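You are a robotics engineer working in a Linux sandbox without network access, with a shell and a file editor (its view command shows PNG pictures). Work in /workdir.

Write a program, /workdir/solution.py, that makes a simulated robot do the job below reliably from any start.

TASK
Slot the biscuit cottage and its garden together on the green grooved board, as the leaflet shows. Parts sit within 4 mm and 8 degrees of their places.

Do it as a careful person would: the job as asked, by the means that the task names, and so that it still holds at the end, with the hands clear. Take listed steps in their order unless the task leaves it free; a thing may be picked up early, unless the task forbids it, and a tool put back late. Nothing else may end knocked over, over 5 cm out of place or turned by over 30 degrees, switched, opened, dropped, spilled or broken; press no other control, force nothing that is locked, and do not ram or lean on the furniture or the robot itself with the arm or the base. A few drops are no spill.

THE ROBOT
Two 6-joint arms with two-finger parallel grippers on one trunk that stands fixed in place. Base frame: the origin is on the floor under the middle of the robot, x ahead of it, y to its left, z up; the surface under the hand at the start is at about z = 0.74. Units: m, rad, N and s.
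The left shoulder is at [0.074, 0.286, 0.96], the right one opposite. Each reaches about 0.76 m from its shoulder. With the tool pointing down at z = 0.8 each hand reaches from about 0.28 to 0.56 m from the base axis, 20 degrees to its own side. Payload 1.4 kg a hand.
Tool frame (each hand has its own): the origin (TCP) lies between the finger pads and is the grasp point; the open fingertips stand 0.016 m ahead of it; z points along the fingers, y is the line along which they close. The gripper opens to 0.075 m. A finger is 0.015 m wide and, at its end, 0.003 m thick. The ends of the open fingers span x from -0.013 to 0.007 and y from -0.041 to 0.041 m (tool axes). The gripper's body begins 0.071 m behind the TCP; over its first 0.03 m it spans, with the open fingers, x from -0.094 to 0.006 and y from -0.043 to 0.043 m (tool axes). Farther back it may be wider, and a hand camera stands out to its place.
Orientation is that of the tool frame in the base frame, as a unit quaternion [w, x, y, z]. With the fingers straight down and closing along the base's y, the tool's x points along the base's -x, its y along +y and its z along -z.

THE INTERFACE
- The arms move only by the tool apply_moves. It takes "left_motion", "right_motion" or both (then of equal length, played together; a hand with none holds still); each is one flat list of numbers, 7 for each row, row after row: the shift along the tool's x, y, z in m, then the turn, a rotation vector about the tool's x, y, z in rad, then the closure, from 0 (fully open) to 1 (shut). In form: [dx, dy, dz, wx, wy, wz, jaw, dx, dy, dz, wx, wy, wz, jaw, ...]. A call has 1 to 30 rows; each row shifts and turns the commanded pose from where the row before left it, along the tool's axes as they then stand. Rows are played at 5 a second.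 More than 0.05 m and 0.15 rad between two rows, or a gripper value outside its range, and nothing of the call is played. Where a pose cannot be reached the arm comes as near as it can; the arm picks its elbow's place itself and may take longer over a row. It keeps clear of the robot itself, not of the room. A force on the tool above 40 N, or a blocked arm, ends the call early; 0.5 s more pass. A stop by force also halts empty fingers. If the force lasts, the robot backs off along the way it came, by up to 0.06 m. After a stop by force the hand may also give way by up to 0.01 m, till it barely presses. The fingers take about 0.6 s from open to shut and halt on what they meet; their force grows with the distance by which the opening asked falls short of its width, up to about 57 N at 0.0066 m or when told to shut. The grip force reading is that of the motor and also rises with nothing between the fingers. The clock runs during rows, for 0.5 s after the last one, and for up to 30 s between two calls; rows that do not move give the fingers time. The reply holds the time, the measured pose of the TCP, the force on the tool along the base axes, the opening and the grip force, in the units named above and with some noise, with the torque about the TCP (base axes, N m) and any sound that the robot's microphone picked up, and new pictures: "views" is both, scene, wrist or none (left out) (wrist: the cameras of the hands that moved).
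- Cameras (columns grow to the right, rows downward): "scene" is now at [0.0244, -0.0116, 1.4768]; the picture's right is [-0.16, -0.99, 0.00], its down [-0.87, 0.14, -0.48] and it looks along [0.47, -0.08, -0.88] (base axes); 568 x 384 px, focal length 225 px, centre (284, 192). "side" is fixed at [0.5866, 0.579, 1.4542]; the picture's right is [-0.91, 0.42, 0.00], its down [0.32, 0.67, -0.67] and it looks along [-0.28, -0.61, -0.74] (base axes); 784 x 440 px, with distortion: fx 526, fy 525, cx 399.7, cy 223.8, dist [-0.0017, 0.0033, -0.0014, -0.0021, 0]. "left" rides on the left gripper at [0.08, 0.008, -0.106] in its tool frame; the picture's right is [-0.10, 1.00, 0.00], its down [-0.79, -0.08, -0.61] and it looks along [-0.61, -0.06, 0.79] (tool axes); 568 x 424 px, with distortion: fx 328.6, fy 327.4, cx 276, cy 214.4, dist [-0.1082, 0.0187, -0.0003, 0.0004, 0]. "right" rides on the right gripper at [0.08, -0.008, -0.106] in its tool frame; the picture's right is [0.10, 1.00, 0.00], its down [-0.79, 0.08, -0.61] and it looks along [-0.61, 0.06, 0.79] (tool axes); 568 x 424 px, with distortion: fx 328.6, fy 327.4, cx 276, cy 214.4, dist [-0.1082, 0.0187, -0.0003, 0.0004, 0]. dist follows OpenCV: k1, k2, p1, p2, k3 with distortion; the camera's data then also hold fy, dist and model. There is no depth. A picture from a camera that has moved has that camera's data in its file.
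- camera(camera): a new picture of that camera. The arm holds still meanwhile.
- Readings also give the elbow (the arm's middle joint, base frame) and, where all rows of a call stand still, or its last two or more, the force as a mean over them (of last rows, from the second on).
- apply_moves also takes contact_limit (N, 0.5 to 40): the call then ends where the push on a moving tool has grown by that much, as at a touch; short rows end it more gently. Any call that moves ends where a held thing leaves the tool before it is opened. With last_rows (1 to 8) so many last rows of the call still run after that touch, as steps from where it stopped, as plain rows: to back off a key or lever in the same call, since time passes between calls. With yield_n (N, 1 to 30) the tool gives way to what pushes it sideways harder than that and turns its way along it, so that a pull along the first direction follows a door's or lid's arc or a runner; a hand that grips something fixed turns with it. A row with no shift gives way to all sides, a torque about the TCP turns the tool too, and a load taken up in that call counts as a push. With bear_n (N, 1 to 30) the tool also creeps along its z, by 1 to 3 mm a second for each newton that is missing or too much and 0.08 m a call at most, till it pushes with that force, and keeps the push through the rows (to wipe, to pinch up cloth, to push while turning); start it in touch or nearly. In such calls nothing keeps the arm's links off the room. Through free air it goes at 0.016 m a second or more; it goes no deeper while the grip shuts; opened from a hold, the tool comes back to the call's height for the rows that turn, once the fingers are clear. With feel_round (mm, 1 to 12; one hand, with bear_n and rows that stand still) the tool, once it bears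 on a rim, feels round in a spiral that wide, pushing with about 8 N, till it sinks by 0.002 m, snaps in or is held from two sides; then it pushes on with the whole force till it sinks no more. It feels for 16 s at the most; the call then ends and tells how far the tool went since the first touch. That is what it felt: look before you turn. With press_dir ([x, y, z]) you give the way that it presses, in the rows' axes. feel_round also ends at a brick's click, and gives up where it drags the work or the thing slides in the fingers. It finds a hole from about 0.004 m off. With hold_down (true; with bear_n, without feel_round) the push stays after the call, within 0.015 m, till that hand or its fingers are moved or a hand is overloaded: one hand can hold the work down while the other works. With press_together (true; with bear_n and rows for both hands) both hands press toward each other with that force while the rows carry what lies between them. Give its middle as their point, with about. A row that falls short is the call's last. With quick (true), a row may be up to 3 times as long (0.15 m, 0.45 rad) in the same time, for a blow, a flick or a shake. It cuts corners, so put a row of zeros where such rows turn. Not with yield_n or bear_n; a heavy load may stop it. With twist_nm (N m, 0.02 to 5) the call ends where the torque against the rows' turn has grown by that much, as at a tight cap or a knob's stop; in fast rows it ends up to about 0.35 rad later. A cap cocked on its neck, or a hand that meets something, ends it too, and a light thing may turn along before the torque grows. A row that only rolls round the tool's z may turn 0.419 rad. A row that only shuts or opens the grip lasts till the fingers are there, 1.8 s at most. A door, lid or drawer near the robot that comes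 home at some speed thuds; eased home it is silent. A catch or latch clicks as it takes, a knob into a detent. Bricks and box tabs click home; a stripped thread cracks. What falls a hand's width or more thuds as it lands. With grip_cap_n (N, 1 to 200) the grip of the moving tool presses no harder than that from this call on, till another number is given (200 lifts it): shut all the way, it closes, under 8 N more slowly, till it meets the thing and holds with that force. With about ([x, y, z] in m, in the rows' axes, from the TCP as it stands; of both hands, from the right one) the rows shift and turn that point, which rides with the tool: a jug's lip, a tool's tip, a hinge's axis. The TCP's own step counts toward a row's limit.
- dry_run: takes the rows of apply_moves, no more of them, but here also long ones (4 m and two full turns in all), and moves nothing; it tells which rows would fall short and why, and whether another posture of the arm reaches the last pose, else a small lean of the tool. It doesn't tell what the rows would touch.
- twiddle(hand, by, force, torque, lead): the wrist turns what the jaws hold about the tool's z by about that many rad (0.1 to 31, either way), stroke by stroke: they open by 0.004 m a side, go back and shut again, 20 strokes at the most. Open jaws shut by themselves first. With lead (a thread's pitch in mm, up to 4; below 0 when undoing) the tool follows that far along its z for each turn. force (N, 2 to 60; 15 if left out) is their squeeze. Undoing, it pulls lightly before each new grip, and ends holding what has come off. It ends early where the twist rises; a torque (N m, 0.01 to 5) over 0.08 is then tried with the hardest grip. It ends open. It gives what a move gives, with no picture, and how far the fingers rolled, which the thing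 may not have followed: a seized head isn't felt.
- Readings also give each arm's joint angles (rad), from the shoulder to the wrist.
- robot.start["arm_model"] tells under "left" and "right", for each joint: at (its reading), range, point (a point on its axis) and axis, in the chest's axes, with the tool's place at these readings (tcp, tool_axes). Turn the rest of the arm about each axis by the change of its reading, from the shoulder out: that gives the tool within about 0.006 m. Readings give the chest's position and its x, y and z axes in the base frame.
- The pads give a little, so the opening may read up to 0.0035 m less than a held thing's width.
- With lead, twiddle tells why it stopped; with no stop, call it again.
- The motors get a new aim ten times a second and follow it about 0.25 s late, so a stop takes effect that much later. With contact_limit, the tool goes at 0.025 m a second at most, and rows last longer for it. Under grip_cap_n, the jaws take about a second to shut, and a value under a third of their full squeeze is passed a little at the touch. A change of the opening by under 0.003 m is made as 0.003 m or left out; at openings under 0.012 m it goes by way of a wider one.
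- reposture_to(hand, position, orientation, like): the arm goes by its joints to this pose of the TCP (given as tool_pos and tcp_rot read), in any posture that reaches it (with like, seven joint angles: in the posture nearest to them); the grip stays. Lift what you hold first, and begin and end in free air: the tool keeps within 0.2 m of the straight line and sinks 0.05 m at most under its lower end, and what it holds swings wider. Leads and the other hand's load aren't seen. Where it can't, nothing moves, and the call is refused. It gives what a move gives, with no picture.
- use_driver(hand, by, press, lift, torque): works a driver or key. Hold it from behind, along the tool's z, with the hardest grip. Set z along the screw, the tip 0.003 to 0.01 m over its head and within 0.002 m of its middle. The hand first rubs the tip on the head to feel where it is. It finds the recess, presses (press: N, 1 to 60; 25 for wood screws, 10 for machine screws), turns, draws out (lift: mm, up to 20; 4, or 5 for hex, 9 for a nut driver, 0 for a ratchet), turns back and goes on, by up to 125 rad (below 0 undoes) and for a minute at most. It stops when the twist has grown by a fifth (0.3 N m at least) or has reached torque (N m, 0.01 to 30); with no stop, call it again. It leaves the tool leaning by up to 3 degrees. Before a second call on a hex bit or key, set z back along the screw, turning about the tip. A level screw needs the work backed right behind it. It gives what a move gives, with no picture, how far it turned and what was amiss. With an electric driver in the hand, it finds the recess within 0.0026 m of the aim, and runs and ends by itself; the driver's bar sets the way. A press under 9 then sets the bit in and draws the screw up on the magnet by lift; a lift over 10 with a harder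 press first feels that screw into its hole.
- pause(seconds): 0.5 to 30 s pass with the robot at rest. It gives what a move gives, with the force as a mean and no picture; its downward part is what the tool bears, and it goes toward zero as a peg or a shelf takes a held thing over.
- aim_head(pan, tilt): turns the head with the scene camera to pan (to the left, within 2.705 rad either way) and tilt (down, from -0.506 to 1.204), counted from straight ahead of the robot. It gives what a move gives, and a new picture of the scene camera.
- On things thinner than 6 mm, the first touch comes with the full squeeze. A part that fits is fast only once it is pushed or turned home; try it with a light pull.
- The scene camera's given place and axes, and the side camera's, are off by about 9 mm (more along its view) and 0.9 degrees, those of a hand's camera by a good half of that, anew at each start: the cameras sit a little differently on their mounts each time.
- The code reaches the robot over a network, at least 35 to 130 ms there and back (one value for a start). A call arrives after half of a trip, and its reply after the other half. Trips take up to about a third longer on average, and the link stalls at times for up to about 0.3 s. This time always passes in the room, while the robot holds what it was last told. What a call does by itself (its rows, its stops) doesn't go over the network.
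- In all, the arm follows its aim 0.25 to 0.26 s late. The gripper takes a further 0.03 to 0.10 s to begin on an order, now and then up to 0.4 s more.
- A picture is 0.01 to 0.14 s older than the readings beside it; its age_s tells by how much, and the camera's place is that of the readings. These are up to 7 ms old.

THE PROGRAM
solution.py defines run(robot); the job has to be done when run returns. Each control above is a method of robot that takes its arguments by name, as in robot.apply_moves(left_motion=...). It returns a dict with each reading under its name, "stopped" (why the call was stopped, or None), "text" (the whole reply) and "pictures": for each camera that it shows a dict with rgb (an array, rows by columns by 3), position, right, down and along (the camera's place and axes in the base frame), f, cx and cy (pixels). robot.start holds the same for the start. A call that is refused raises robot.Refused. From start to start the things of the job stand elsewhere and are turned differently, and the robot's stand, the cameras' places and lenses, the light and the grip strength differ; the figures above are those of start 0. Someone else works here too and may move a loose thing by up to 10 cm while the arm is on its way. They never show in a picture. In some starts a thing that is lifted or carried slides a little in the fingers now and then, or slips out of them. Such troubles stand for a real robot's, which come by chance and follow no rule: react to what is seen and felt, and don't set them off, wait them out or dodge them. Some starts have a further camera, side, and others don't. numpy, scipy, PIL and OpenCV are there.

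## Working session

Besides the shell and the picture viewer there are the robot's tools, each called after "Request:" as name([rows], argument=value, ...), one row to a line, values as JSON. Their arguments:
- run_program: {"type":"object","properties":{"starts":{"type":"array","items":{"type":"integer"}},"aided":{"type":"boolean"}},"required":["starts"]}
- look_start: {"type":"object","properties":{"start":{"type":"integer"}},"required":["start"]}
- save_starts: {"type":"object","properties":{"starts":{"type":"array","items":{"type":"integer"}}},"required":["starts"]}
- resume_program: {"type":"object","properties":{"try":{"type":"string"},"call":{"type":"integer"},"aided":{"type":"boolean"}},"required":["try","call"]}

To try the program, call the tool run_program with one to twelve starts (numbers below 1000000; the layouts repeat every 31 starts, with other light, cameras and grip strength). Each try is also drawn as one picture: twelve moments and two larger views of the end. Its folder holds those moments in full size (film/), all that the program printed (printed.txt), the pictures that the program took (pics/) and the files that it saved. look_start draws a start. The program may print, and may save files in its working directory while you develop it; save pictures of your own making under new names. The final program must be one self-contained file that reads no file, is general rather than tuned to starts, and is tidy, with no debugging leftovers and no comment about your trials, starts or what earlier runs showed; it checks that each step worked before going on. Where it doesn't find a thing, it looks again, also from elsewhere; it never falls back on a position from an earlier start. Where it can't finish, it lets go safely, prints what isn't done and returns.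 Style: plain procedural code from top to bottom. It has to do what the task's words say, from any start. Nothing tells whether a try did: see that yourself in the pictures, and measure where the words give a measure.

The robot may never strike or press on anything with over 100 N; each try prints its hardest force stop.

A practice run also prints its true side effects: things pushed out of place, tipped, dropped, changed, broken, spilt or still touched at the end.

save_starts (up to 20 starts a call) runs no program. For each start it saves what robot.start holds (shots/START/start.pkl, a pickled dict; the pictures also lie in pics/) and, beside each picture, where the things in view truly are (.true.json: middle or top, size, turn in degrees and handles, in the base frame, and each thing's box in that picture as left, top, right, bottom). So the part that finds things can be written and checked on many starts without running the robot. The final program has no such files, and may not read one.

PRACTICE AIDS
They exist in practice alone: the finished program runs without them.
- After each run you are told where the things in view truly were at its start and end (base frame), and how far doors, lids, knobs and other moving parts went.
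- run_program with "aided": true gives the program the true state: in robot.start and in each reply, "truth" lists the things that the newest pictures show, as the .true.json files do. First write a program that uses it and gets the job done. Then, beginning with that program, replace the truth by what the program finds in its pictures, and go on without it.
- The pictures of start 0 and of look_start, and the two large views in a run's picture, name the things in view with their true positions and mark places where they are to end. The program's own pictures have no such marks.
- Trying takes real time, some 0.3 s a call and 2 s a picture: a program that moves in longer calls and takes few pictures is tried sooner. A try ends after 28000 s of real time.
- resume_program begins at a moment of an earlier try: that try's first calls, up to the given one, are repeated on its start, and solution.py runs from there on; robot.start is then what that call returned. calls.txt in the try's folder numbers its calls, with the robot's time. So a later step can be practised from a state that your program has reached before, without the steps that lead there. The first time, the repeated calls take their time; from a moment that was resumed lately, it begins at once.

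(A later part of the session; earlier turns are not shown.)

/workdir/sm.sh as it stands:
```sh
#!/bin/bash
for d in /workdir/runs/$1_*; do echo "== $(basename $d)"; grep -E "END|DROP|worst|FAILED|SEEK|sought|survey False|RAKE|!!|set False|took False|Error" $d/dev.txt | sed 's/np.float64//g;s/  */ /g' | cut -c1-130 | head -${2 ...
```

Request:
run_program(starts=[103,104,105,109,110,113,116,117])

```text
start 103: the program ran to its end; ended at 787 s after 455 calls; force stops 0; side effects: none; picture: runs/053_start103/film.png
truly, at the start (base frame, m): grooved board middle [0.494, -0.01, 0.747], turned -84.0 degrees; wall biscuit middle [0.554, 0.233, 0.778], turned -88.0 degrees; wall biscuit middle [0.512, 0.231, 0.778], turned -88.0 degrees; gable biscuit middle [0.638, 0.235, 0.807], turned -88.0 degrees; gable biscuit middle [0.596, 0.234, 0.807], turned -88.0 degrees; cleft tree biscuit middle [0.465, -0.343, 0.784], turned -95.0 degrees; pointed tree biscuit middle [0.518, -0.256, 0.793], turned -95.0 degrees; frog biscuit middle [0.473, -0.252, 0.775], turned -95.0 degrees; toadstool biscuit middle [0.42, -0.339, 0.772], turned -95.0 degrees; fence biscuit middle [0.375, -0.335, 0.767], turned -95.0 degrees; fence biscuit middle [0.384, -0.243, 0.767], turned -95.0 degrees; fence biscuit middle [0.33, -0.331, 0.767], turned -95.0 degrees; fence biscuit middle [0.339, -0.239, 0.767], turned -95.0 degrees; gate biscuit middle [0.429, -0.248, 0.771], turned -95.0 degrees; roof biscuit middle [0.42, 0.29, 0.744], turned -113.0 degrees; roof biscuit middle [0.322, 0.192, 0.744], turned -90.0 degrees
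truly, at the end (base frame, m): grooved board middle [0.494, -0.011, 0.747], turned -84.0 degrees; wall biscuit middle [0.521, 0.073, 0.775], turned -174.0 degrees; wall biscuit middle [0.528, 0.002, 0.775], turned -174.0 degrees; gable biscuit middle [0.49, 0.034, 0.804], turned -84.0 degrees; gable biscuit middle [0.56, 0.042, 0.804], turned -84.0 degrees; cleft tree biscuit middle [0.557, -0.087, 0.781], turned -84.0 degrees; pointed tree biscuit middle [0.558, -0.087, 0.79], turned 6.0 degrees; frog biscuit middle [0.466, -0.076, 0.772], turned -85.0 degrees; toadstool biscuit middle [0.433, 0.069, 0.769], turned -84.0 degrees; fence biscuit middle [0.375, -0.335, 0.767], turned -95.0 degrees; fence biscuit middle [0.383, -0.243, 0.767], turned -95.0 degrees; fence biscuit middle [0.33, -0.331, 0.767], turned -95.0 degrees; fence biscuit middle [0.338, -0.239, 0.767], turned -95.0 degrees; gate biscuit middle [0.428, -0.248, 0.771], turned -95.0 degrees; roof biscuit middle [0.521, 0.076, 0.824], turned -174.0 degrees; roof biscuit middle [0.529, 0.0, 0.824], turned -174.0 degrees

start 104: the program ran to its end; ended at 1299 s after 742 calls; force stops 0; side effects: none; picture: runs/053_start104/film.png
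truly, at the start (base frame, m): grooved board middle [0.507, -0.049, 0.747], turned -96.0 degrees; wall biscuit middle [0.547, 0.207, 0.778], turned -84.0 degrees; wall biscuit middle [0.505, 0.203, 0.778], turned -84.0 degrees; gable biscuit middle [0.63, 0.216, 0.807], turned -84.0 degrees; gable biscuit middle [0.588, 0.212, 0.807], turned -84.0 degrees; cleft tree biscuit middle [0.538, -0.384, 0.784], turned -90.0 degrees; pointed tree biscuit middle [0.583, -0.292, 0.793], turned -90.0 degrees; frog biscuit middle [0.538, -0.292, 0.775], turned -90.0 degrees; toadstool biscuit middle [0.493, -0.384, 0.772], turned -90.0 degrees; fence biscuit middle [0.448, -0.383, 0.767], turned -90.0 degrees; fence biscuit middle [0.448, -0.291, 0.767], turned -90.0 degrees; fence biscuit middle [0.403, -0.383, 0.767], turned -90.0 degrees; fence biscuit middle [0.403, -0.291, 0.767], turned -90.0 degrees; gate biscuit middle [0.493, -0.292, 0.771], turned -90.0 degrees; roof biscuit middle [0.419, 0.197, 0.744], turned -75.0 degrees; roof biscuit middle [0.312, 0.12, 0.744], turned -78.0 degrees
truly, at the end (base frame, m): grooved board middle [0.471, -0.045, 0.747], turned -96.0 degrees; wall biscuit middle [0.515, 0.032, 0.775], turned 174.0 degrees; wall biscuit middle [0.507, -0.04, 0.775], turned 174.0 degrees; gable biscuit middle [0.476, -0.001, 0.804], turned -96.0 degrees; gable biscuit middle [0.546, -0.008, 0.804], turned -96.0 degrees; cleft tree biscuit middle [0.517, -0.132, 0.781], turned -96.0 degrees; pointed tree biscuit middle [0.516, -0.131, 0.79], turned -6.0 degrees; frog biscuit middle [0.429, -0.102, 0.772], turned -96.0 degrees; toadstool biscuit middle [0.428, 0.045, 0.769], turned -96.0 degrees; fence biscuit middle [0.446, 0.091, 0.764], turned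 -6.0 degrees; fence biscuit middle [0.417, -0.172, 0.764], turned -6.0 degrees; fence biscuit middle [0.372, -0.106, 0.764], turned -96.0 degrees; fence biscuit middle [0.387, 0.037, 0.764], turned -96.0 degrees; gate biscuit middle [0.38, -0.034, 0.768], turned -96.0 degrees; roof biscuit middle [0.516, 0.033, 0.824], turned -6.0 degrees; roof biscuit middle [0.507, -0.042, 0.824], turned 174.0 degrees

start 105: the program ran to its end; ended at 1643 s after 941 calls; force stops 0; side effects: none; picture: runs/053_start105/film.png
truly, at the start (base frame, m): grooved board middle [0.383, -0.037, 0.747], turned -169.0 degrees; wall biscuit middle [0.478, 0.223, 0.778], turned -89.0 degrees; wall biscuit middle [0.436, 0.222, 0.778], turned -89.0 degrees; gable biscuit middle [0.562, 0.224, 0.807], turned -89.0 degrees; gable biscuit middle [0.52, 0.223, 0.807], turned -89.0 degrees; cleft tree biscuit middle [0.492, -0.357, 0.784], turned -85.0 degrees; pointed tree biscuit middle [0.529, -0.261, 0.793], turned -85.0 degrees; frog biscuit middle [0.484, -0.265, 0.775], turned -85.0 degrees; toadstool biscuit middle [0.448, -0.361, 0.772], turned -85.0 degrees; fence biscuit middle [0.403, -0.365, 0.767], turned -85.0 degrees; fence biscuit middle [0.394, -0.273, 0.767], turned -85.0 degrees; fence biscuit middle [0.358, -0.369, 0.767], turned -85.0 degrees; fence biscuit middle [0.35, -0.277, 0.767], turned -85.0 degrees; gate biscuit middle [0.439, -0.269, 0.771], turned -85.0 degrees; roof biscuit middle [0.359, 0.231, 0.744], turned -82.0 degrees; roof biscuit middle [0.256, 0.208, 0.744], turned -82.0 degrees
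truly, at the end (base frame, m): grooved board middle [0.396, -0.08, 0.747], turned -167.0 degrees; wall biscuit middle [0.412, -0.112, 0.775], turned -77.0 degrees; wall biscuit middle [0.482, -0.096, 0.775], turned -77.0 degrees; gable biscuit middle [0.454, -0.138, 0.804], turned -167.0 degrees; gable biscuit middle [0.439, -0.069, 0.804], turned -167.0 degrees; cleft tree biscuit middle [0.328, -0.151, 0.781], turned -167.0 degrees; pointed tree biscuit middle [0.328, -0.151, 0.79], turned -77.0 degrees; frog biscuit middle [0.328, -0.059, 0.772], turned 13.0 degrees; toadstool biscuit middle [0.466, -0.01, 0.769], turned 13.0 degrees; fence biscuit middle [0.445, 0.025, 0.764], turned 13.0 degrees; fence biscuit middle [0.258, -0.069, 0.764], turned -77.0 degrees; fence biscuit middle [0.305, -0.006, 0.764], turned 13.0 degrees; fence biscuit middle [0.515, -0.012, 0.764], turned -78.0 degrees; gate biscuit middle [0.375, 0.01, 0.768], turned 13.0 degrees; roof biscuit middle [0.483, -0.095, 0.824], turned -77.0 degrees; roof biscuit middle [0.409, -0.111, 0.824], turned -77.0 degrees

start 109: the program ran to its end; ended at 930 s after 795 calls; force stops 0; side effects: none; picture: runs/053_start109/film.png
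truly, at the start (base frame, m): grooved board middle [0.472, 0.006, 0.747], turned -89.0 degrees; wall biscuit middle [0.545, 0.26, 0.778], turned -84.0 degrees; wall biscuit middle [0.503, 0.256, 0.778], turned -84.0 degrees; gable biscuit middle [0.629, 0.269, 0.807], turned -84.0 degrees; gable biscuit middle [0.587, 0.265, 0.807], turned -84.0 degrees; cleft tree biscuit middle [0.555, -0.314, 0.784], turned -89.0 degrees; pointed tree biscuit middle [0.599, -0.222, 0.793], turned -89.0 degrees; frog biscuit middle [0.554, -0.222, 0.775], turned -89.0 degrees; toadstool biscuit middle [0.51, -0.315, 0.772], turned -89.0 degrees; fence biscuit middle [0.465, -0.316, 0.767], turned -89.0 degrees; fence biscuit middle [0.464, -0.224, 0.767], turned -89.0 degrees; fence biscuit middle [0.42, -0.316, 0.767], turned -89.0 degrees; fence biscuit middle [0.419, -0.224, 0.767], turned -89.0 degrees; gate biscuit middle [0.509, -0.223, 0.771], turned -89.0 degrees; roof biscuit middle [0.416, 0.259, 0.744], turned -89.0 degrees; roof biscuit middle [0.318, 0.256, 0.744], turned -87.0 degrees
truly, at the end (base frame, m): grooved board middle [0.472, 0.007, 0.747], turned -89.0 degrees; wall biscuit middle [0.506, 0.089, 0.775], turned -179.0 degrees; wall biscuit middle [0.507, 0.017, 0.775], turned -179.0 degrees; gable biscuit middle [0.525, 0.257, 0.761], turned -85.0 degrees; gable biscuit middle [0.542, 0.054, 0.804], turned -89.0 degrees; cleft tree biscuit middle [0.529, -0.075, 0.781], turned -89.0 degrees; pointed tree biscuit middle [0.529, -0.074, 0.79], turned 1.0 degrees; frog biscuit middle [0.554, -0.222, 0.775], turned -89.0 degrees; toadstool biscuit middle [0.51, -0.315, 0.772], turned -89.0 degrees; fence biscuit middle [0.465, -0.316, 0.767], turned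 -89.0 degrees; fence biscuit middle [0.464, -0.224, 0.767], turned -89.0 degrees; fence biscuit middle [0.42, -0.316, 0.767], turned -89.0 degrees; fence biscuit middle [0.419, -0.225, 0.767], turned -89.0 degrees; gate biscuit middle [0.509, -0.223, 0.771], turned -89.0 degrees; roof biscuit middle [0.416, 0.259, 0.744], turned -89.0 degrees; roof biscuit middle [0.318, 0.256, 0.744], turned -87.0 degrees

start 110: the program ran to its end; ended at 1042 s after 630 calls; force stops 0; side effects: none; picture: runs/053_start110/film.png
truly, at the start (base frame, m): grooved board middle [0.481, 0.004, 0.747], turned -92.0 degrees; wall biscuit middle [0.603, 0.276, 0.778], turned -92.0 degrees; wall biscuit middle [0.561, 0.277, 0.778], turned -92.0 degrees; gable biscuit middle [0.687, 0.273, 0.807], turned -92.0 degrees; gable biscuit middle [0.645, 0.274, 0.807], turned -92.0 degrees; cleft tree biscuit middle [0.594, -0.346, 0.784], turned -99.0 degrees; pointed tree biscuit middle [0.653, -0.262, 0.793], turned -99.0 degrees; frog biscuit middle [0.608, -0.255, 0.775], turned -99.0 degrees; toadstool biscuit middle [0.549, -0.339, 0.772], turned -99.0 degrees; fence biscuit middle [0.505, -0.332, 0.767], turned -99.0 degrees; fence biscuit middle [0.519, -0.241, 0.767], turned -99.0 degrees; fence biscuit middle [0.46, -0.325, 0.767], turned -99.0 degrees; fence biscuit middle [0.475, -0.234, 0.767], turned -99.0 degrees; gate biscuit middle [0.564, -0.248, 0.771], turned -99.0 degrees; roof biscuit middle [0.474, 0.274, 0.744], turned -89.0 degrees; roof biscuit middle [0.363, 0.286, 0.744], turned -74.0 degrees
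truly, at the end (base frame, m): grooved board middle [0.481, 0.004, 0.747], turned -92.0 degrees; wall biscuit middle [0.519, 0.084, 0.775], turned 178.0 degrees; wall biscuit middle [0.516, 0.012, 0.775], turned 178.0 degrees; gable biscuit middle [0.482, 0.049, 0.804], turned -92.0 degrees; gable biscuit middle [0.552, 0.046, 0.804], turned -92.0 degrees; cleft tree biscuit middle [0.533, -0.079, 0.781], turned -92.0 degrees; pointed tree biscuit middle [0.533, -0.079, 0.79], turned -2.0 degrees; frog biscuit middle [0.444, -0.056, 0.772], turned -92.0 degrees; toadstool biscuit middle [0.431, 0.09, 0.769], turned -92.0 degrees; fence biscuit middle [0.445, 0.137, 0.764], turned -2.0 degrees; fence biscuit middle [0.437, -0.127, 0.764], turned -2.0 degrees; fence biscuit middle [0.387, -0.065, 0.764], turned -92.0 degrees; fence biscuit middle [0.391, 0.079, 0.764], turned -92.0 degrees; gate biscuit middle [0.389, 0.007, 0.768], turned -92.0 degrees; roof biscuit middle [0.519, 0.085, 0.825], turned -2.0 degrees; roof biscuit middle [0.515, 0.009, 0.825], turned -2.0 degrees

start 113: the program ran to its end; ended at 1252 s after 717 calls; force stops 0; side effects: none; picture: runs/053_start113/film.png
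truly, at the start (base frame, m): grooved board middle [0.454, -0.048, 0.747], turned -91.0 degrees; wall biscuit middle [0.488, 0.218, 0.778], turned -105.0 degrees; wall biscuit middle [0.447, 0.229, 0.778], turned -105.0 degrees; gable biscuit middle [0.569, 0.197, 0.807], turned -105.0 degrees; gable biscuit middle [0.528, 0.208, 0.807], turned -105.0 degrees; cleft tree biscuit middle [0.507, -0.388, 0.784], turned -97.0 degrees; pointed tree biscuit middle [0.562, -0.302, 0.793], turned -97.0 degrees; frog biscuit middle [0.517, -0.297, 0.775], turned -97.0 degrees; toadstool biscuit middle [0.462, -0.383, 0.772], turned -97.0 degrees; fence biscuit middle [0.417, -0.378, 0.767], turned -97.0 degrees; fence biscuit middle [0.428, -0.286, 0.767], turned -97.0 degrees; fence biscuit middle [0.372, -0.372, 0.767], turned -97.0 degrees; fence biscuit middle [0.383, -0.281, 0.767], turned -97.0 degrees; gate biscuit middle [0.473, -0.292, 0.771], turned -97.0 degrees; roof biscuit middle [0.367, 0.192, 0.744], turned -90.0 degrees; roof biscuit middle [0.266, 0.086, 0.744], turned -88.0 degrees
truly, at the end (base frame, m): grooved board middle [0.454, -0.048, 0.747], turned -91.0 degrees; wall biscuit middle [0.491, 0.032, 0.775], turned 179.0 degrees; wall biscuit middle [0.49, -0.04, 0.775], turned 179.0 degrees; gable biscuit middle [0.526, -0.005, 0.804], turned -91.0 degrees; gable biscuit middle [0.456, -0.004, 0.804], turned -91.0 degrees; cleft tree biscuit middle [0.507, -0.131, 0.781], turned -91.0 degrees; pointed tree biscuit middle [0.508, -0.131, 0.79], turned -1.0 degrees; frog biscuit middle [0.418, -0.109, 0.772], turned -92.0 degrees; toadstool biscuit middle [0.403, 0.038, 0.769], turned -91.0 degrees; fence biscuit middle [0.36, -0.117, 0.764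], turned -92.0 degrees; fence biscuit middle [0.41, -0.179, 0.764], turned -1.0 degrees; fence biscuit middle [0.364, 0.027, 0.764], turned -92.0 degrees; fence biscuit middle [0.417, 0.085, 0.764], turned -1.0 degrees; gate biscuit middle [0.362, -0.046, 0.768], turned -91.0 degrees; roof biscuit middle [0.492, 0.034, 0.824], turned 179.0 degrees; roof biscuit middle [0.49, -0.042, 0.824], turned 179.0 degrees

start 116: the program ran to its end; ended at 1181 s after 688 calls; force stops 0; side effects: none; picture: runs/053_start116/film.png
truly, at the start (base frame, m): grooved board middle [0.461, -0.059, 0.747], turned 100.0 degrees; wall biscuit middle [0.478, 0.19, 0.778], turned -88.0 degrees; wall biscuit middle [0.436, 0.188, 0.778], turned -88.0 degrees; gable biscuit middle [0.562, 0.194, 0.807], turned -88.0 degrees; gable biscuit middle [0.52, 0.192, 0.807], turned -88.0 degrees; cleft tree biscuit middle [0.53, -0.416, 0.784], turned -93.0 degrees; pointed tree biscuit middle [0.58, -0.327, 0.793], turned -93.0 degrees; frog biscuit middle [0.535, -0.324, 0.775], turned -93.0 degrees; toadstool biscuit middle [0.485, -0.414, 0.772], turned -93.0 degrees; fence biscuit middle [0.44, -0.411, 0.767], turned -93.0 degrees; fence biscuit middle [0.445, -0.319, 0.767], turned -93.0 degrees; fence biscuit middle [0.396, -0.409, 0.767], turned -93.0 degrees; fence biscuit middle [0.4, -0.317, 0.767], turned -93.0 degrees; gate biscuit middle [0.49, -0.322, 0.771], turned -93.0 degrees; roof biscuit middle [0.354, 0.195, 0.744], turned -91.0 degrees; roof biscuit middle [0.257, 0.23, 0.744], turned -85.0 degrees
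truly, at the end (base frame, m): grooved board middle [0.462, -0.057, 0.747], turned 100.0 degrees; wall biscuit middle [0.43, -0.073, 0.775], turned -170.0 degrees; wall biscuit middle [0.442, -0.143, 0.775], turned -170.0 degrees; gable biscuit middle [0.401, -0.115, 0.804], turned -80.0 degrees; gable biscuit middle [0.471, -0.102, 0.804], turned -80.0 degrees; cleft tree biscuit middle [0.393, 0.014, 0.781], turned -80.0 degrees; pointed tree biscuit middle [0.393, 0.013, 0.79], turned 10.0 degrees; frog biscuit middle [0.485, 0.01, 0.772], turned -80.0 degrees; toadstool biscuit middle [0.529, -0.132, 0.769], turned -80.0 degrees; fence biscuit middle [0.478, 0.08, 0.764], turned 10.0 degrees; fence biscuit middle [0.566, -0.112, 0.764], turned 100.0 degrees; fence biscuit middle [0.54, 0.03, 0.764], turned 100.0 degrees; fence biscuit middle [0.524, -0.18, 0.764], turned -170.0 degrees; gate biscuit middle [0.553, -0.041, 0.768], turned -80.0 degrees; roof biscuit middle [0.443, -0.146, 0.825], turned -170.0 degrees; roof biscuit middle [0.43, -0.071, 0.825], turned 10.0 degrees

start 117: the program ran to its end; ended at 1090 s after 661 calls; force stops 0; side effects: none; picture: runs/053_start117/film.png
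truly, at the start (base frame, m): grooved board middle [0.39, -0.017, 0.747], turned -4.0 degrees; wall biscuit middle [0.498, 0.221, 0.778], turned -92.0 degrees; wall biscuit middle [0.456, 0.223, 0.778], turned -92.0 degrees; gable biscuit middle [0.582, 0.218, 0.807], turned -92.0 degrees; gable biscuit middle [0.54, 0.219, 0.807], turned -92.0 degrees; cleft tree biscuit middle [0.49, -0.31, 0.784], turned -88.0 degrees; pointed tree biscuit middle [0.532, -0.216, 0.793], turned -88.0 degrees; frog biscuit middle [0.487, -0.218, 0.775], turned -88.0 degrees; toadstool biscuit middle [0.445, -0.312, 0.772], turned -88.0 degrees; fence biscuit middle [0.4, -0.313, 0.767], turned -88.0 degrees; fence biscuit middle [0.397, -0.221, 0.767], turned -88.0 degrees; fence biscuit middle [0.355, -0.315, 0.767], turned -88.0 degrees; fence biscuit middle [0.352, -0.223, 0.767], turned -88.0 degrees; gate biscuit middle [0.442, -0.22, 0.771], turned -88.0 degrees; roof biscuit middle [0.359, 0.255, 0.744], turned -89.0 degrees; roof biscuit middle [0.263, 0.251, 0.744], turned -81.0 degrees
truly, at the end (base frame, m): grooved board middle [0.391, -0.017, 0.747], turned -4.0 degrees; wall biscuit middle [0.385, 0.019, 0.775], turned -94.0 degrees; wall biscuit middle [0.314, 0.024, 0.775], turned -94.0 degrees; gable biscuit middle [0.353, 0.057, 0.804], turned 176.0 degrees; gable biscuit middle [0.347, -0.014, 0.804], turned 176.0 degrees; cleft tree biscuit middle [0.478, 0.031, 0.781], turned -4.0 degrees; pointed tree biscuit middle [0.478, 0.031, 0.79], turned -95.0 degrees; frog biscuit middle [0.451, -0.057, 0.772], turned -4.0 degrees; toadstool biscuit middle [0.302, -0.063, 0.769], turned -4.0 degrees; fence biscuit middle [0.257, -0.046, 0.764], turned 85.0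 degrees; fence biscuit middle [0.455, -0.114, 0.764], turned -4.0 degrees; fence biscuit middle [0.52, -0.067, 0.764], turned -94.0 degrees; fence biscuit middle [0.313, -0.103, 0.764], turned -4.0 degrees; gate biscuit middle [0.384, -0.109, 0.768], turned -4.0 degrees; roof biscuit middle [0.312, 0.025, 0.824], turned -94.0 degrees; roof biscuit middle [0.388, 0.018, 0.824], turned -94.0 degrees
```

```bash
cd /workdir && bash sm.sh 053 22
```

```text
== 053_start103
 496 took False 0.0751 0.1 call 268
 515 took False 0.0751 0.0 call 274
 869 FAILED gumdrop
 892 END t 786.6 cpu 109 open {'gumdrop': 1, 'gate': 1, 'fence': 4}
 892 worst (((478.77889463228854), (0.10176211369868815)), 'gumdrop 2')
== 053_start104
 228 RAKE board [520.5 -49.9 740. ] [ -0. 0. -95.8] way [-0.99 0.1 ] 40.0 call 100
1456 END t 1299.1 cpu 149 open {}
1456 worst (((2.905386206061599), (2.781712808239084)), 'wall 1')
== 053_start105
 539 RAKE board [375. -32.5 740. ] [ -0.2 -0. -167.1] way [-0.22 0.97] 40.0 call 286
 586 !! call 311 apply_moves stopped in row 5 (left hand): the held thing left the tool; the commanded pose is now the measured on
 587 SEEK roof 2 [340. 238. 759.] call 312
 600 sought True roof 2 [339. 238. 740.]
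 927 RAKE gumdrop 1 [ 569.3 -470.4 740. ] [ 0. 0. -0.7] way [-0.98 0.17] 150.0 call 477
1203 set False gate 5 misfit [19.4 0.3] pre 8.3/2.7/2 call 626 t 1072.2
1298 took False 0.0749 0.0 call 676
1324 RAKE board [367.3 2.8 740. ] [ -0.2 0.2 -167.7] way [ 0.21 -0.98] 80.0 call 676
1573 set False fence 3 misfit [19.7 24.1] pre 1.6/8.5/1 call 810 t 1399.9
1605 set False fence 3 misfit [23.5 0.6] pre call 816 t 1408.5
1633 set False fence 3 misfit [25.5 0.7] pre call 821 t 1423.7
1664 set False fence 3 misfit [25.7 0.4] pre call 826 t 1439.3
1683 set False fence 3 misfit [334. 21.2] pre call 831 t 1471.8
1861 END t 1643.4 cpu 280 open {}
1861 worst (((1.3369427977605675), (1.0355542831640518)), 'gumdrop 2')
== 053_start109
 615 set False gable 4 misfit [70.9 0.4] pre call 358 t 541.2
 721 set False gable 4 misfit [69.6 0.3] pre call 436 t 616.2
 828 set False gable 4 misfit [68.9 0.3] pre call 516 t 698.0
 939 set False gable 4 misfit [72. 0.1] pre call 596 t 777.1
 993 set False gable 4 misfit [221.5 4.3] pre call 650 t 815.6
1068 set False gable 4 misfit [222. 4.3] pre call 719 t 859.2
1152 set False gable 4 misfit [213.7 4.1] pre call 792 t 917.5
1152 FAILED gable
1160 END t 929.5 cpu 128 open {'gable': 1, 'roof': 2, 'toadstool': 1, 'frog': 1, 'gumdrop': 2, 'gate': 1, 'fence': 4}
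1160 worst (((477.99811882055747), (0.07218705775329509)), 'gumdrop 1')
== 053_start110
 563 !! call 303 apply_moves stopped in row 10 (left hand): the held thing left the tool; the commanded pose is now the measured o
 563 set False roof 1 misfit [123.4 64.3] pre call 303 t 504.9
 563 SEEK roof 1 [489. 207. 818.] call 304
 572 sought True roof 1 [483. 248. 740.]
 784 took False 0.0749 0.1 call 431
1194 END t 1041.8 cpu 104 open {}
1194 worst (((3.344250925925687), (2.2432356915605363)), 'roof 1')
== 053_start113
 897 RAKE gumdrop 1 [ 493.8 -477.6 740. ] [0. 0. 8.8] way [-1. 0.] 200.0 call 451
 916 RAKE gumdrop 1 [ 493.8 -477.6 740. ] [0. 0. 8.8] way [-0.98 0.17] 70.0 call 452
1328 set False fence 3 misfit [21.7 14. ] pre 8.7/1.2/1 call 660 t 1136.6
1345 set False fence 3 misfit [22.6 13.2] pre call 666 t 1153.5
1443 END t 1252.0 cpu 220 open {}
1443 worst (((0.9309827746430358), (0.5838976668673026)), 'fence 3')
== 053_start116
 375 took False 0.075 0.2 call 195
1325 END t 1180.7 cpu 123 open {}
1325 worst (((2.062199138354016), (0.943416294568149)), 'gumdrop 1')
== 053_start117
1195 END t 1089.6 cpu 110 open {}
1195 worst (((0.9401362431354886), (0.8170648954282277)), 'gumdrop 1')
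```

```bash
cd /workdir && grep -n "TAKE gable" runs/053_start109/dev.txt; awk '/TAKE gable 4/{f=1} f{print; n++} n>75{exit}' runs/053_start109/dev.txt | cut -c1-190
```

```text
209: 379 TAKE gable 3 left edge-56 at [ 24.  -5. 103.] tilt 0 cost 0.8 to board [-45.  70.] call 216
236: 444 TAKE gable 4 left edge-49 at [ 25.  -5. 103.] tilt 0 cost 0.6 to board [-45.   1.] call 254
 444 TAKE gable 4 left edge-49 at [ 25.  -5. 103.] tilt 0 cost 0.6 to board [-45.   1.] call 254
 447   travel left True [0.609 0.234 0.866] lead [ 2.4 -3.8  0.7] [0.1 0.1 0.5] call 255
 448    pic 74 left  house rack 0.66 rel 1.6 own [ 0.2 -0.6  0. ] [-0.   0.  -0.4] 
 449    reach True [-1.2  1.2  0.2] [-0.2  0.1  0.1] call 257
 450    reach True [ 1.3 -0.5  0.3] [0.1 0.2 0. ] call 259
 451    reach True [-1.4  0.1  0.2] [-0.  -0.1 -0.1] call 260
 453    squeezed 60.3 7.6
 456    reach True [-0.  -0.3 -0.6] [ 0.2 -0.  -0.1] call 264
 456  took True 0.0603 7.3 call 264
 461   travel right True [ 0.317 -0.313  1.15 ] lead [ 0.3 -0.9 -0.8] [-0.2  0.4 -0.5] call 265
 469   travel left True [0.466 0.023 0.924] lead [ 1.5 -2.4  1. ] [-0.1 -0.   0.3] call 267
 486   travel right True [ 0.378 -0.121  0.936] lead [ 3.  -0.8  1.9] [0.1 0.5 0. ] call 269
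 486   watch right True dist 349.0
 487    pic 75 right board 0.69 rel 2.2 own [ 0.2 -0.  -0. ] [ 0.  0. -0.] 
 487    pic 75 right gable 4 0.65 rel 3.4 own [-0.6  3.1 -0.7] [ 1.2  0.1 -1.3] 
 488    pic 76 left  board 0.81 rel 1.8 own [-0.1  0.  -0. ] [-0.  0.  0.] 
 488    pic 76 left  gable 4 0.59 rel 0.8 own [-0.6  0.4  0.2] [0.  0.3 0.3] 
 490    pic 77 left  board 0.76 rel 0.7 own [-0.  0. -0.] [ 0. -0. -0.] 
 492    pic 78 left  board 0.75 rel 0.3 own [-0.1 -0.  -0. ] [ 0. -0.  0.] 
 492   line True 72.8/3.8/2 65.5/1.5/0 65.6/0.5/1
 527    reach True [-3.6  1.7  3.2] [-0.  -0.2 -0.3] call 292
 535    reach True [-3.3  1.7  3.5] [ 0.1  0.1 -0. ] call 297
 537   lower False 65.6/0.5/1 58.9/0.5/-0 55.2/1.1/2 50.4/1.4/2 45.0/0.3/3 39.3/1.5/2 34.8/1.2/3 27.5/1.2/1 21.4/0.8/1 17.6/0.7/2 16.2/1.0/7 16.2/1.0/12 W 13.1/5.3/9 12.2/4.6/13 16.5/5.4/9 1
 543    reach True [-2.2  0.   3.9] [-0. -0.  0.] call 301
 550   travel right True [ 0.346 -0.115  0.933] lead [ 2.6  1.3 -0.9] [-0.1 -0.1 -0.2] call 302
 550   watch right True dist 362.0
 551    pic 79 right board 0.74 rel 1.2 own [-0.2 -0.1  0. ] [-0.   0.  -0.2] 
 551    pic 79 right gable 4 0.66 rel 8.1 own [ 0.  -8.2 -0.4] [-4.2 -0.1  2.3] 
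 552    pic 80 left  board 0.8 rel 1.4 own [0.1 0.3 0. ] [0. 0. 0.] 
 552    pic 80 left  gable 4 0.64 rel 0.5 own [0.1 0.2 0.5] [0.2 0.1 0.3] 
 554    pic 81 left  board 0.82 rel 0.8 own [ 0.1 -0.   0. ] [0. 0. 0.] 
 556    pic 82 left  board 0.84 rel 1.0 own [ 0.1 -0.1  0. ] [0. 0. 0.] 
 558    pic 83 left  board 0.83 rel 0.6 own [ 0.  -0.1  0. ] [-0.  0.  0.] 
 560    pic 84 left  board 0.82 rel 0.1 own [ 0. -0.  0.] [-0.  0.  0.] 
 561    pic 85 left  board 0.81 rel 0.3 own [ 0. -0.  0.] [-0.  0.  0.] 
 563    pic 86 left  board 0.82 rel 0.5 own [-0. -0.  0.] [0. 0. 0.] 
 565    pic 87 left  board 0.83 rel 0.2 own [-0. -0.  0.] [-0.  0.  0.] 
 567    pic 88 left  board 0.85 rel 0.2 own [ 0. -0. -0.] [0. 0. 0.] 
 567   line False 25.7/10.0/7 71.0/9.1/4 69.8/6.1/7 70.4/5.6/10 70.1/6.7/11 69.9/6.6/11 70.8/5.9/12 71.3/5.8/13 70.2/5.5/11 70.2/4.5/11
 577   travel right True [ 0.484 -0.144  0.931] lead [ 0.7  0.5 -0.2] [0.5 0.3 0.3] call 321
 577   watch right True dist 348.0
 577    pic 89 right board 0.78 rel 3.0 own [ 0.3 -0.2 -0. ] [-0.  0.  0.] 
 577    pic 89 right gable 4 0.71 rel 1.2 own [ 0.1 -0.5  0.2] [-0.2 -0.   0.3] 
 578    pic 90 left  board 0.82 rel 0.5 own [-0. -0. -0.] [0. 0. 0.] 
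 578    pic 90 left  gable 4 0.65 rel 0.1 own [-0.   0.   0.1] [-0.  0.  0.] 
 580    pic 91 left  board 0.82 rel 0.5 own [-0. -0.  0.] [ 0. -0.  0.] 
 582    pic 92 left  board 0.82 rel 0.3 own [-0. -0.  0.] [-0. -0.  0.] 
 583    pic 93 left  board 0.81 rel 0.0 own [-0. -0.  0.] [-0. -0.  0.] 
 585    pic 94 left  board 0.81 rel 0.0 own [-0. -0.  0.] [-0.  0.  0.] 
 587    pic 95 left  board 0.82 rel 0.0 own [ 0. -0.  0.] [-0.  0.  0.] 
 589    pic 96 left  board 0.8 rel 0.1 own [-0. -0.  0.] [-0. -0.  0.] 
 590    pic 97 left  board 0.81 rel 0.0 own [-0. -0.  0.] [-0.  0.  0.] 
 592    pic 98 left  board 0.81 rel 0.3 own [ 0.  0. -0.] [-0. -0.  0.] 
 592   line False 70.8/4.1/11 67.5/4.8/9 67.6/4.8/9 67.6/4.7/9 67.6/4.8/9 66.8/5.3/8
 600   travel right True [ 0.486 -0.082  0.889] lead [ 1.8 -1.   1.7] [ 0.5  0.1 -0.1] call 340
 600   watch right True dist 272.0
 601    pic 99 right board 0.73 rel 2.3 own [ 0.  -0.2 -0. ] [-0.  0. -0.] 
 601    pic 99 right gable 4 0.8 rel 0.2 own [-0. -0.  0.] [ 0.   0.  -0.1] 
 601    pic 100 left  board 0.82 rel 0.1 own [ 0. -0.  0.] [-0.  0.  0.] 
 601    pic 100 left  gable 4 0.65 rel 0.0 own [-0.  0.  0.] [-0.  0.  0.] 
 603    pic 101 left  board 0.8 rel 0.1 own [ 0. -0.  0.] [-0.  0.  0.] 
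 605    pic 102 left  board 0.83 rel 0.8 own [-0.  0.  0.] [0. 0. 0.] 
 607    pic 103 left  board 0.82 rel 0.6 own [ 0. -0. -0.] [-0. -0.  0.] 
 608    pic 104 left  board 0.82 rel 0.1 own [-0.  0.  0.] [0. 0. 0.] 
 610    pic 105 left  board 0.81 rel 0.4 own [ 0. -0. -0.] [-0. -0. -0.] 
 612    pic 106 left  board 0.81 rel 0.4 own [-0. -0.  0.] [0. 0. 0.] 
 613    pic 107 left  board 0.82 rel 0.1 own [0. 0. 0.] [-0.  0. -0.] 
 615    pic 108 left  board 0.84 rel 0.4 own [0. 0. 0.] [0. 0. 0.] 
 615   line False 67.0/5.1/8 67.9/4.4/10 67.7/4.0/9 66.4/5.1/7 68.0/4.5/10 71.1/4.6/12 71.1/5.1/13 71.5/4.6/12 70.7/4.5/12
 615  set False gable 4 misfit [70.9  0.4] pre  call 358 t 541.2
 625   travel right True [ 0.316 -0.312  1.149] lead [-1.1 -0.7 -1.2] [ 0.2 -0.5 -0.2] call 360
 628   travel left True [0.475 0.025 0.937] lead [ 14.2 -10.7  -1.1] [-0.4 -0.1 -0.2] call 361
 640   travel right True [ 0.404 -0.138  0.961] lead [ 1.6 -1.   0.8] [0.5 0.4 0.2] call 363
 640   watch right True dist 364.0
 641    pic 109 right board 0.77 rel 1.2 own [-0. -0. -0.] [0. 0. 0.] 
 641    pic 109 right gable 4 0.63 rel 0.8 own [-0.  0. -0.] [ 0.  0. -0.] 
```

```bash
cd /workdir && cat src/h_move.py; cat pl.sh; awk '$1>=266 && $1<=322' runs/053_start109/plays.txt | sed 's/  */ /g' | cut -c1-200 | awk 'NR<6 || (NR>14 && NR%1==0)'
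```

```text
# ---------------------------------------------------------------- moving

PARK = {hand: joints_for(SHOULDER[hand], shift(0.33, y, 1.15) @ turn(y=-1.0) @ DOWN)
        for hand, y in zip(HANDS, (0.33, -0.31))}
LEVERS = np.array([0.5, 0.5, 0.45, 0.3, 0.22, 0.13])
MOST_LEAD = 14 * MM


def as_read(world, hand, joints):
    """The pose that the tool reads when the joints truly stand at these angles."""
    return links_at(SHOULDER[hand], joints - joint_bias(world, hand))[-1]


def lead_of(world, hand):
    """How far the commanded pose lies from where the tool has come to rest, in the tool's axes."""
    return to_six(inv(read_pose(world["reading"], hand)) @ world["aim"][hand])


def slackness(world, hand):
    """How many times farther than usual the tool trails its command, now that the arm is stretched so far."""
    return max(1.0, (np.linalg.norm((pose_of(world, hand) - SHOULDER[hand])[:2, 3]) / 0.46) ** 2)


def between(start, end, step):
    six = to_six(inv(start) @ end)
    count = int(np.ceil(max(np.linalg.norm(six[:3]) / step, np.linalg.norm(six[3:]) / min(0.145, 5 * step), 1)))
    return [start @ from_six(six * (i + 1) / count) for i in range(count)]


def play(world, hand, aims, step=0.03, **options):
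    """Leads the commanded pose through these aims and lets the arm come to rest; False where it was cut short."""
    poses = [world["aim"][hand]]
    for aim in aims:
        poses += between(poses[-1], aim, step)
    rows = [[*to_six(inv(a) @ b), world["jaw"][hand]] for a, b in zip(poses, poses[1:] + poses[-1:])]
    for first in range(0, len(rows), 30):
        reply = world["robot"].apply_moves(**{hand + "_motion": np.ravel(rows[first:first + 30]).tolist()}, **options)
        take_reading(world, reply)
        if reply["stopped"] or "out of reach" in reply["text"]:
            world["aim"][hand] = read_pose(reply, hand)
            return False
    world["aim"][hand] = poses[-1]
    return True


def set_opening(world, hand, opening):
    world["jaw"][hand] = float(np.clip(1 - opening / FULL_OPENING, 0, 1))


def shortened(vector, most):
    return vector * min(1, most / (np.linalg.norm(vector) + 1e-9))


def glide(world, hand, goal, step=6 * MM):
    """Goes straight to this tool pose, keeping the lead that the joints' friction needs but no more."""
    lead, axes = lead_of(world, hand), read_pose(world["reading"], hand)[:3, :3]
    ahead, slack = axes @ lead[:3], slackness(world, hand)
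    ahead = np.r_[shortened(ahead[:2], 4.5 * MM * np.sqrt(slack)), shortened(ahead[2:], 7 * MM * slack)]
    lead = np.r_[ahead @ axes, shortened(lead[3:], 1.5 * DEG)]
    joints = np.clip(joints_for(shoulder_of(world, hand), goal) - joint_bias(world, hand), JOINT_LOW, JOINT_HIGH)
    return play(world, hand, [links_at(SHOULDER[hand], joints)[-1] @ from_six(lead)], step)


def reach(world, hand, goal, tolerance, tries=4):
    """Glides to this tool pose until the readings agree; False if it is held up.

    The tolerance is one length, or three in the tool's axes."""
    for _ in range(tries):
        miss = to_six(inv(goal) @ pose_of(world, hand))
        if (np.abs(miss[:3]) < tolerance).all() and np.abs(miss[3:]).max() < 1.5 * DEG:
            break
        if not glide(world, hand, goal) or np.linalg.norm(lead_of(world, hand)[:3]) > MOST_LEAD * slackness(world, hand):
            return False
    return True


def relax(world, hand):
    """Takes the push off the tool."""
    play(world, hand, [read_pose(world["reading"], hand)])


def sway(world, hand, first, second):
    """Leads the tool twice round the ellipse with these half axes, while its push stays."""
    points = [np.sin(angle) * first + np.cos(angle) * second for angle in np.arange(25) * np.pi / 6]
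    return play(world, hand, [shift(*point) @ world["aim"][hand] for point in points] + [world["aim"][hand]])


def lifted(shoulder, joints, height):
    """The joints with the tool raised by this much, and drawn in as far as the reach demands."""
    tool = links_at(shoulder, joints)[-1]
    inward = unit((shoulder - tool)[:3, 3] * (1, 1, 0))
    for back in np.arange(0, 0.17, 0.02) if height else ():
        joints = joints_for(shoulder, shift(*(UP * height + inward * back)) @ tool)
        joints = np.clip(joints, JOINT_LOW + 0.12, JOINT_HIGH - 0.12)
        if joints[2] > 0.65:
            break
    return joints


def joint_line(start, end, step):
    count = int(np.ceil(np.linalg.norm((end - start) * LEVERS) / step + 1e-6))
    return [start + (end - start) * (i + 1) / count for i in range(count)]


def room_along(world, around, hand, start, end, opening, floor):
    """The least room round the arm and what it holds on this line of joints; it stops looking below floor."""
    held = carry(inv(pose_of(world, hand)), np.r_[np.zeros((0, 3)), *(
        skin_of(bodies_of(world, [name]))[::4] for name in children(world, hand))])
    room, line = FAR, joint_line(start, end, 0.022)
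    for joints in line[::4] + line[2::4] + line[1::2]:
        room = min(room, arm_gap(world, around, hand, joints, opening, held, 2))
        if room <= floor:
            break
    return room


def find_path(world, hand, goal, opening, arms):
    """Up, across and down again, no higher than it takes: the corners in joints, and the room they leave."""
    around, shoulder, ends = surroundings(world, children(world, hand), arms), shoulder_of(world, hand), []
    for joints in (true_joints(world, hand), goal):
        floor = min(room_along(world, around, hand, joints, joints, opening, -1), 8 * MM) - 3 * MM
        vias = {height: lifted(shoulder, joints, height) for height in (0, 0.025, 0.05, 0.085, 0.12, 0.17)}
        ends.append([])
        for height, via in vias.items():
            if room_along(world, around, hand, ends[-1][-1][1] if ends[-1] else via, via, opening, floor) <= floor:
                break
            ends[-1].append((height, via))
    paths = [(a + b, [first, last]) for a, first in ends[0] for b, last in ends[1]]
    paths += [(1 + a + b, [first, PARK[hand], last]) for a, first in ends[0][-2:] for b, last in ends[1][-2:]]
    first, last = (end[-1][1] for end in ends)
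    for mix in world["random"].random((16, 7)):
        paths.append((2, [first, lifted(shoulder, first + (last - first) * mix[:6], 0.01 + 0.2 * mix[6]), last]))
    best, most = None, 0.0
    for effort, vias in sorted(paths, key=lambda path: path[0]):
        if most > (28 if effort < 2 else 14) * MM:
            break
        room = FAR
        for a, b in zip(vias, vias[1:]):
            room = min(room, room_along(world, around, hand, a, b, opening, most + 2 * MM)) if room > most + 2 * MM else 0
        if room > most + 2 * MM:
            best, most = vias + [goal], room
    return best, most


def travel(world, hand, goal, opening=None):
    """Takes the arm through free air to these joint angles; an empty other hand makes way if need be."""
    width = max(opening or 0, world["reading"][hand + "_grip_width"])
    path, room = find_path(world, hand, goal, width, arm_now(world, other(hand)))
    apart = cKDTree(skin_of(arm_now(world, other(hand)))).query(skin_of(arm_bodies(shoulder_of(world, hand), goal, width)))
    crowded = (room < 20 * MM or apart[0].min() < 60 * MM) and goal is not PARK[hand]
    if crowded and not children(world, other(hand)) and not parked(world, other(hand)):
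        park(world, other(hand))
        path, room = find_path(world, hand, goal, width, arm_now(world, other(hand)))
    if room < 5 * MM:
        return False
    if opening is not None:
        set_opening(world, hand, opening)
    line = [true_joints(world, hand)]
    for corner, step in zip(path, (0.025, *[0.05] * (len(path) - 2), 0.02)):
        if np.abs(corner - line[-1]).max() > 1e-3:
            line += joint_line(line[-1], corner, step) + [corner]
    return play(world, hand, [as_read(world, hand, joints) for joints in line[1:]], 0.048)


def parked(world, hand):
    return np.abs(true_joints(world, hand) - PARK[hand]).max() < 0.15


def park(world, hand):
    """Draws an arm back. There it touches nothing, so a long lead means that the command has drifted."""
    arrived = parked(world, hand) or travel(world, hand, PARK[hand])
    if arrived and np.linalg.norm(lead_of(world, hand)[:3]) > 9 * MM:
        world["aim"][hand] = read_pose(world["reading"], hand)
    return arrived


#!/bin/bash
# pl.sh RUN first last
awk -v a=$2 -v b=$3 '$1>=a && $1<=b' /workdir/runs/$1*/plays.txt | sed 's/  */ /g;s/\[ /[/g;s/ \]/]/g;s/, / /g'
267 l t 442.4 pos [475. 29.8 927. ] lead [-0.2 -0.8 -2.9] [ 0.3 0. -0.1] dq [-2. 7. -0. -3. 3. -0.] q [-0.84 0.77 1.19 0.82 0.96 -0.35] F [-1.5, -0.5, 0.1] 60.3 7.4
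269 r t 457.9 pos [ 388.1 -115.5 934.4] lead [-2.8 2.2 0.9] [0.2 0.1 0.4] dq [ 7. -4. 9. -15. 3. 12.] q [ 0.04 0.53 2.2 -0.28 1.4 1.33] F [-3.8, 0.7, 2.4] 74.8 0.0
272 l t 459.7 pos [474.5 29.8 918.9] lead [ 0.1 -1.3 -0.1] [ 0.1 -0.4 0. ] dq [-3. 4. -4. -1. 7. -3.] q [-0.83 0.81 1.15 0.87 0.95 -0.38] F [-6.2, 9.0, -1.7] 60.3 7.1
274 l t 460.8 pos [475.2 29.3 919. ] lead [-0. -1.2 -1.1] [-0.1 -0.5 0.1] dq [ -3. 1. 5. -10. 7. -4.] q [-0.83 0.81 1.14 0.87 0.95 -0.38] F [-1.5, 2.7, -1.2] 60.3 7.1
276 l t 462.1 pos [474.9 29.4 912.3] lead [ 0.3 -1.1 0.2] [-0. -0.5 0.2] dq [-3. 3. -3. -2. 8. -5.] q [-0.83 0.81 1.17 0.84 0.95 -0.39] F [-0.8, -0.5, 0.1] 60.3 6.6
286 l t 473.7 pos [475.3 29.1 869.4] lead [ -2. -0.7 -12. ] [0.3 0.1 0. ] dq [ -5. 20. 14. -22. 4. -8.] q [-0.84 0.86 1.26 0.7 0.95 -0.38] F [0.0, 1.0, 0.4] 60.3 7.2
287 l t 479.6 pos [479.6 29.5 866.2] lead [-6.3 -1.1 -8.8] [ 0.3 -0.4 0.4] dq [-13. 8. 25. -12. 14. -28.] q [-0.83 0.87 1.25 0.69 0.94 -0.36] F [0.2, 0.7, -0.3] 60.3 7.6
288 l t 480.8 pos [478.9 29.5 865.3] lead [ -9.1 -1.4 -12.6] [ 0.1 -0.7 0.6] dq [-18. 9. 40. -20. 19. -43.] q [-0.83 0.87 1.25 0.69 0.95 -0.37] F [0.9, -2.3, -0.1] 60.3 7.3
289 l t 481.8 pos [484.4 30.6 872.7] lead [-5.5 -1.1 -7.4] [-0.1 -1. 0.3] dq [-13. -3. 41. -32. 17. -23.] q [-0.82 0.87 1.21 0.72 0.93 -0.34] F [-1.8, 0.8, -1.1] 60.3 6.9
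290 l t 482.9 pos [479.1 28.6 870.5] lead [-9.3 -0.8 -9.6] [ 0. -0.9 0.5] dq [-18. -3. 50. -25. 20. -39.] q [-0.83 0.86 1.25 0.7 0.95 -0.37] F [6.0, -7.2, -1.1] 60.3 6.7
291 l t 483.9 pos [479. 29.3 869.6] lead [-9.5 -1. -9.3] [ 0.1 -0.7 0.6] dq [-18. 1. 39. -11. 19. -43.] q [-0.83 0.86 1.25 0.69 0.95 -0.37] F [-1.3, 3.8, 0.7] 60.3 7.4
292 l t 484.8 pos [479. 29.9 869.7] lead [-9.5 -1.6 -9.3] [ 0.3 -0.4 0.6] dq [-19. 7. 28. -1. 18. -43.] q [-0.83 0.86 1.25 0.69 0.95 -0.37] F [1.8, -1.9, -1.6] 60.3 7.7
293 l t 486.0 pos [479.1 29.8 870.1] lead [ -9.6 -1.8 -13.9] [ 0.5 -0.4 0.2] dq [-20. 10. 43. -25. 18. -33.] q [-0.83 0.87 1.24 0.71 0.95 -0.38] F [-1.2, 1.4, -0.2] 60.3 7.4
294 l t 486.9 pos [484.3 31. 877.4] lead [-5.2 -1.2 -7.3] [-0.2 -1. 0.4] dq [-12. -4. 42. -33. 17. -24.] q [-0.82 0.87 1.2 0.75 0.93 -0.36] F [-1.3, 0.5, -0.5] 60.3 6.5
295 l t 488.1 pos [479. 30.1 874. ] lead [-9.3 -2.5 -8.3] [-0.1 -1.2 0.4] dq [-21. -4. 48. -28. 23. -37.] q [-0.83 0.86 1.24 0.71 0.95 -0.37] F [1.9, -2.3, -1.0] 60.3 7.4
296 l t 489.1 pos [479.1 30.1 874. ] lead [-9.5 -2.6 -9. ] [ 0. -1.3 0.4] dq [-22. -3. 50. -31. 26. -38.] q [-0.83 0.86 1.24 0.71 0.95 -0.37] F [0.7, -1.8, -0.6] 60.3 7.0
297 l t 490.0 pos [479. 30.1 874. ] lead [-9.3 -2.7 -9. ] [ 0.2 -1.4 0.3] dq [-23. -2. 51. -33. 29. -37.] q [-0.83 0.86 1.24 0.71 0.95 -0.37] F [0.6, -0.9, -0.5] 60.3 7.2
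298 l t 491.2 pos [478.1 29.9 871.9] lead [ -8.4 -2.5 -11.5] [ 0.3 -1. 0.5] dq [-20. 11. 34. -20. 25. -40.] q [-0.83 0.85 1.27 0.68 0.95 -0.37] F [0.3, -1.4, -1.0] 60.3 7.4
299 l t 492.1 pos [483.6 31.6 878.7] lead [-5.5 -1.7 -6.8] [-0.2 -1.1 0.3] dq [-14. -4. 41. -34. 18. -24.] q [-0.82 0.85 1.22 0.72 0.94 -0.34] F [-1.2, 2.3, -2.1] 60.3 7.2
300 l t 494.5 pos [487.5 32.1 922.9] lead [-8.6 -1.9 -4.7] [-0.2 -1.1 0.5] dq [-18. -17. 53. -22. 20. -36.] q [-0.81 0.82 1.11 0.86 0.93 -0.33] F [0.1, -0.1, -1.7] 60.3 7.7
301 l t 495.4 pos [487.9 32.2 924.1] lead [-9.1 -1.7 -3.8] [-0.2 -1.1 0.5] dq [-19. -20. 55. -21. 20. -36.] q [-0.81 0.82 1.1 0.87 0.93 -0.33] F [1.0, -0.2, -1.4] 60.3 7.0
302 r t 500.6 pos [ 356.9 -109.8 927.4] lead [-1.1 0.5 2.8] [-0.1 -0.2 -0. ] dq [ 3. -19. 4. 12. -4. -0.] q [ 0.12 0.26 2.78 -1.03 0.85 1.9 ] F [1.7, -0.1, -1.3] 74.8 0.1
305 l t 502.6 pos [478.9 32.2 922.3] lead [-8.9 -3.3 -6.6] [-0. -1.2 0.2] dq [-22. -7. 46. -27. 25. -31.] q [-0.84 0.73 1.3 0.67 0.98 -0.29] F [-2.6, 3.8, -0.7] 60.3 7.4
307 l t 503.7 pos [478.8 29.8 923.3] lead [ -9.4 -2.6 -10.4] [ 0.4 -1. 0.1] dq [-23. -3. 55. -38. 27. -25.] q [-0.84 0.73 1.3 0.66 0.98 -0.29] F [1.5, -2.5, -0.2] 60.3 7.5
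309 l t 504.8 pos [478.8 29.6 922.5] lead [ -9.8 -2.7 -10.7] [ 0.2 -0.9 0.2] dq [-23. -0. 49. -27. 24. -34.] q [-0.84 0.73 1.31 0.64 0.98 -0.27] F [0.9, -1.1, -0.9] 60.3 7.0
311 l t 505.9 pos [478.7 29.5 922.4] lead [-10.1 -2.8 -10.8] [ 0.1 -0.6 0.4] dq [-22. 3. 41. -14. 21. -41.] q [-0.84 0.73 1.31 0.64 0.98 -0.27] F [1.6, -1.2, 0.5] 60.3 6.7
313 l t 506.9 pos [478.3 29.5 923.4] lead [ -9.8 -2.8 -11.8] [ 0.3 -0.4 0.1] dq [-22. 2. 45. -22. 18. -32.] q [-0.84 0.73 1.3 0.67 0.98 -0.29] F [-1.2, 1.8, -0.4] 60.3 7.1
315 l t 508.0 pos [478.6 29. 924.1] lead [-10.1 -2.4 -12.5] [ 0.1 -0.4 0.3] dq [-21. 2. 48. -22. 18. -38.] q [-0.84 0.73 1.3 0.66 0.98 -0.28] F [0.3, -1.3, 0.5] 60.3 6.6
317 l t 509.1 pos [478.3 29.3 923.1] lead [ -9.7 -2.3 -11.2] [ 0. -0.5 0.5] dq [-20. 3. 41. -14. 19. -43.] q [-0.84 0.73 1.3 0.66 0.98 -0.28] F [1.0, -1.7, -0.7] 60.3 7.1
319 l t 510.1 pos [477.5 29.8 923.1] lead [ -8.9 -2.7 -11.1] [ 0. -0.6 0.4] dq [-20. 4. 40. -19. 20. -38.] q [-0.84 0.73 1.3 0.67 0.98 -0.29] F [-0.2, 2.2, -0.1] 60.3 7.3
321 r t 517.8 pos [ 493.6 -137. 932.1] lead [ 0.7 -0.1 0.5] [0.4 0.4 0.2] dq [ -0. 15. -24. 42. 6. -26.] q [-0.02 0.85 1.51 0.97 1.35 1.79] F [-0.9, 0.7, 1.1] 74.8 0.0
```

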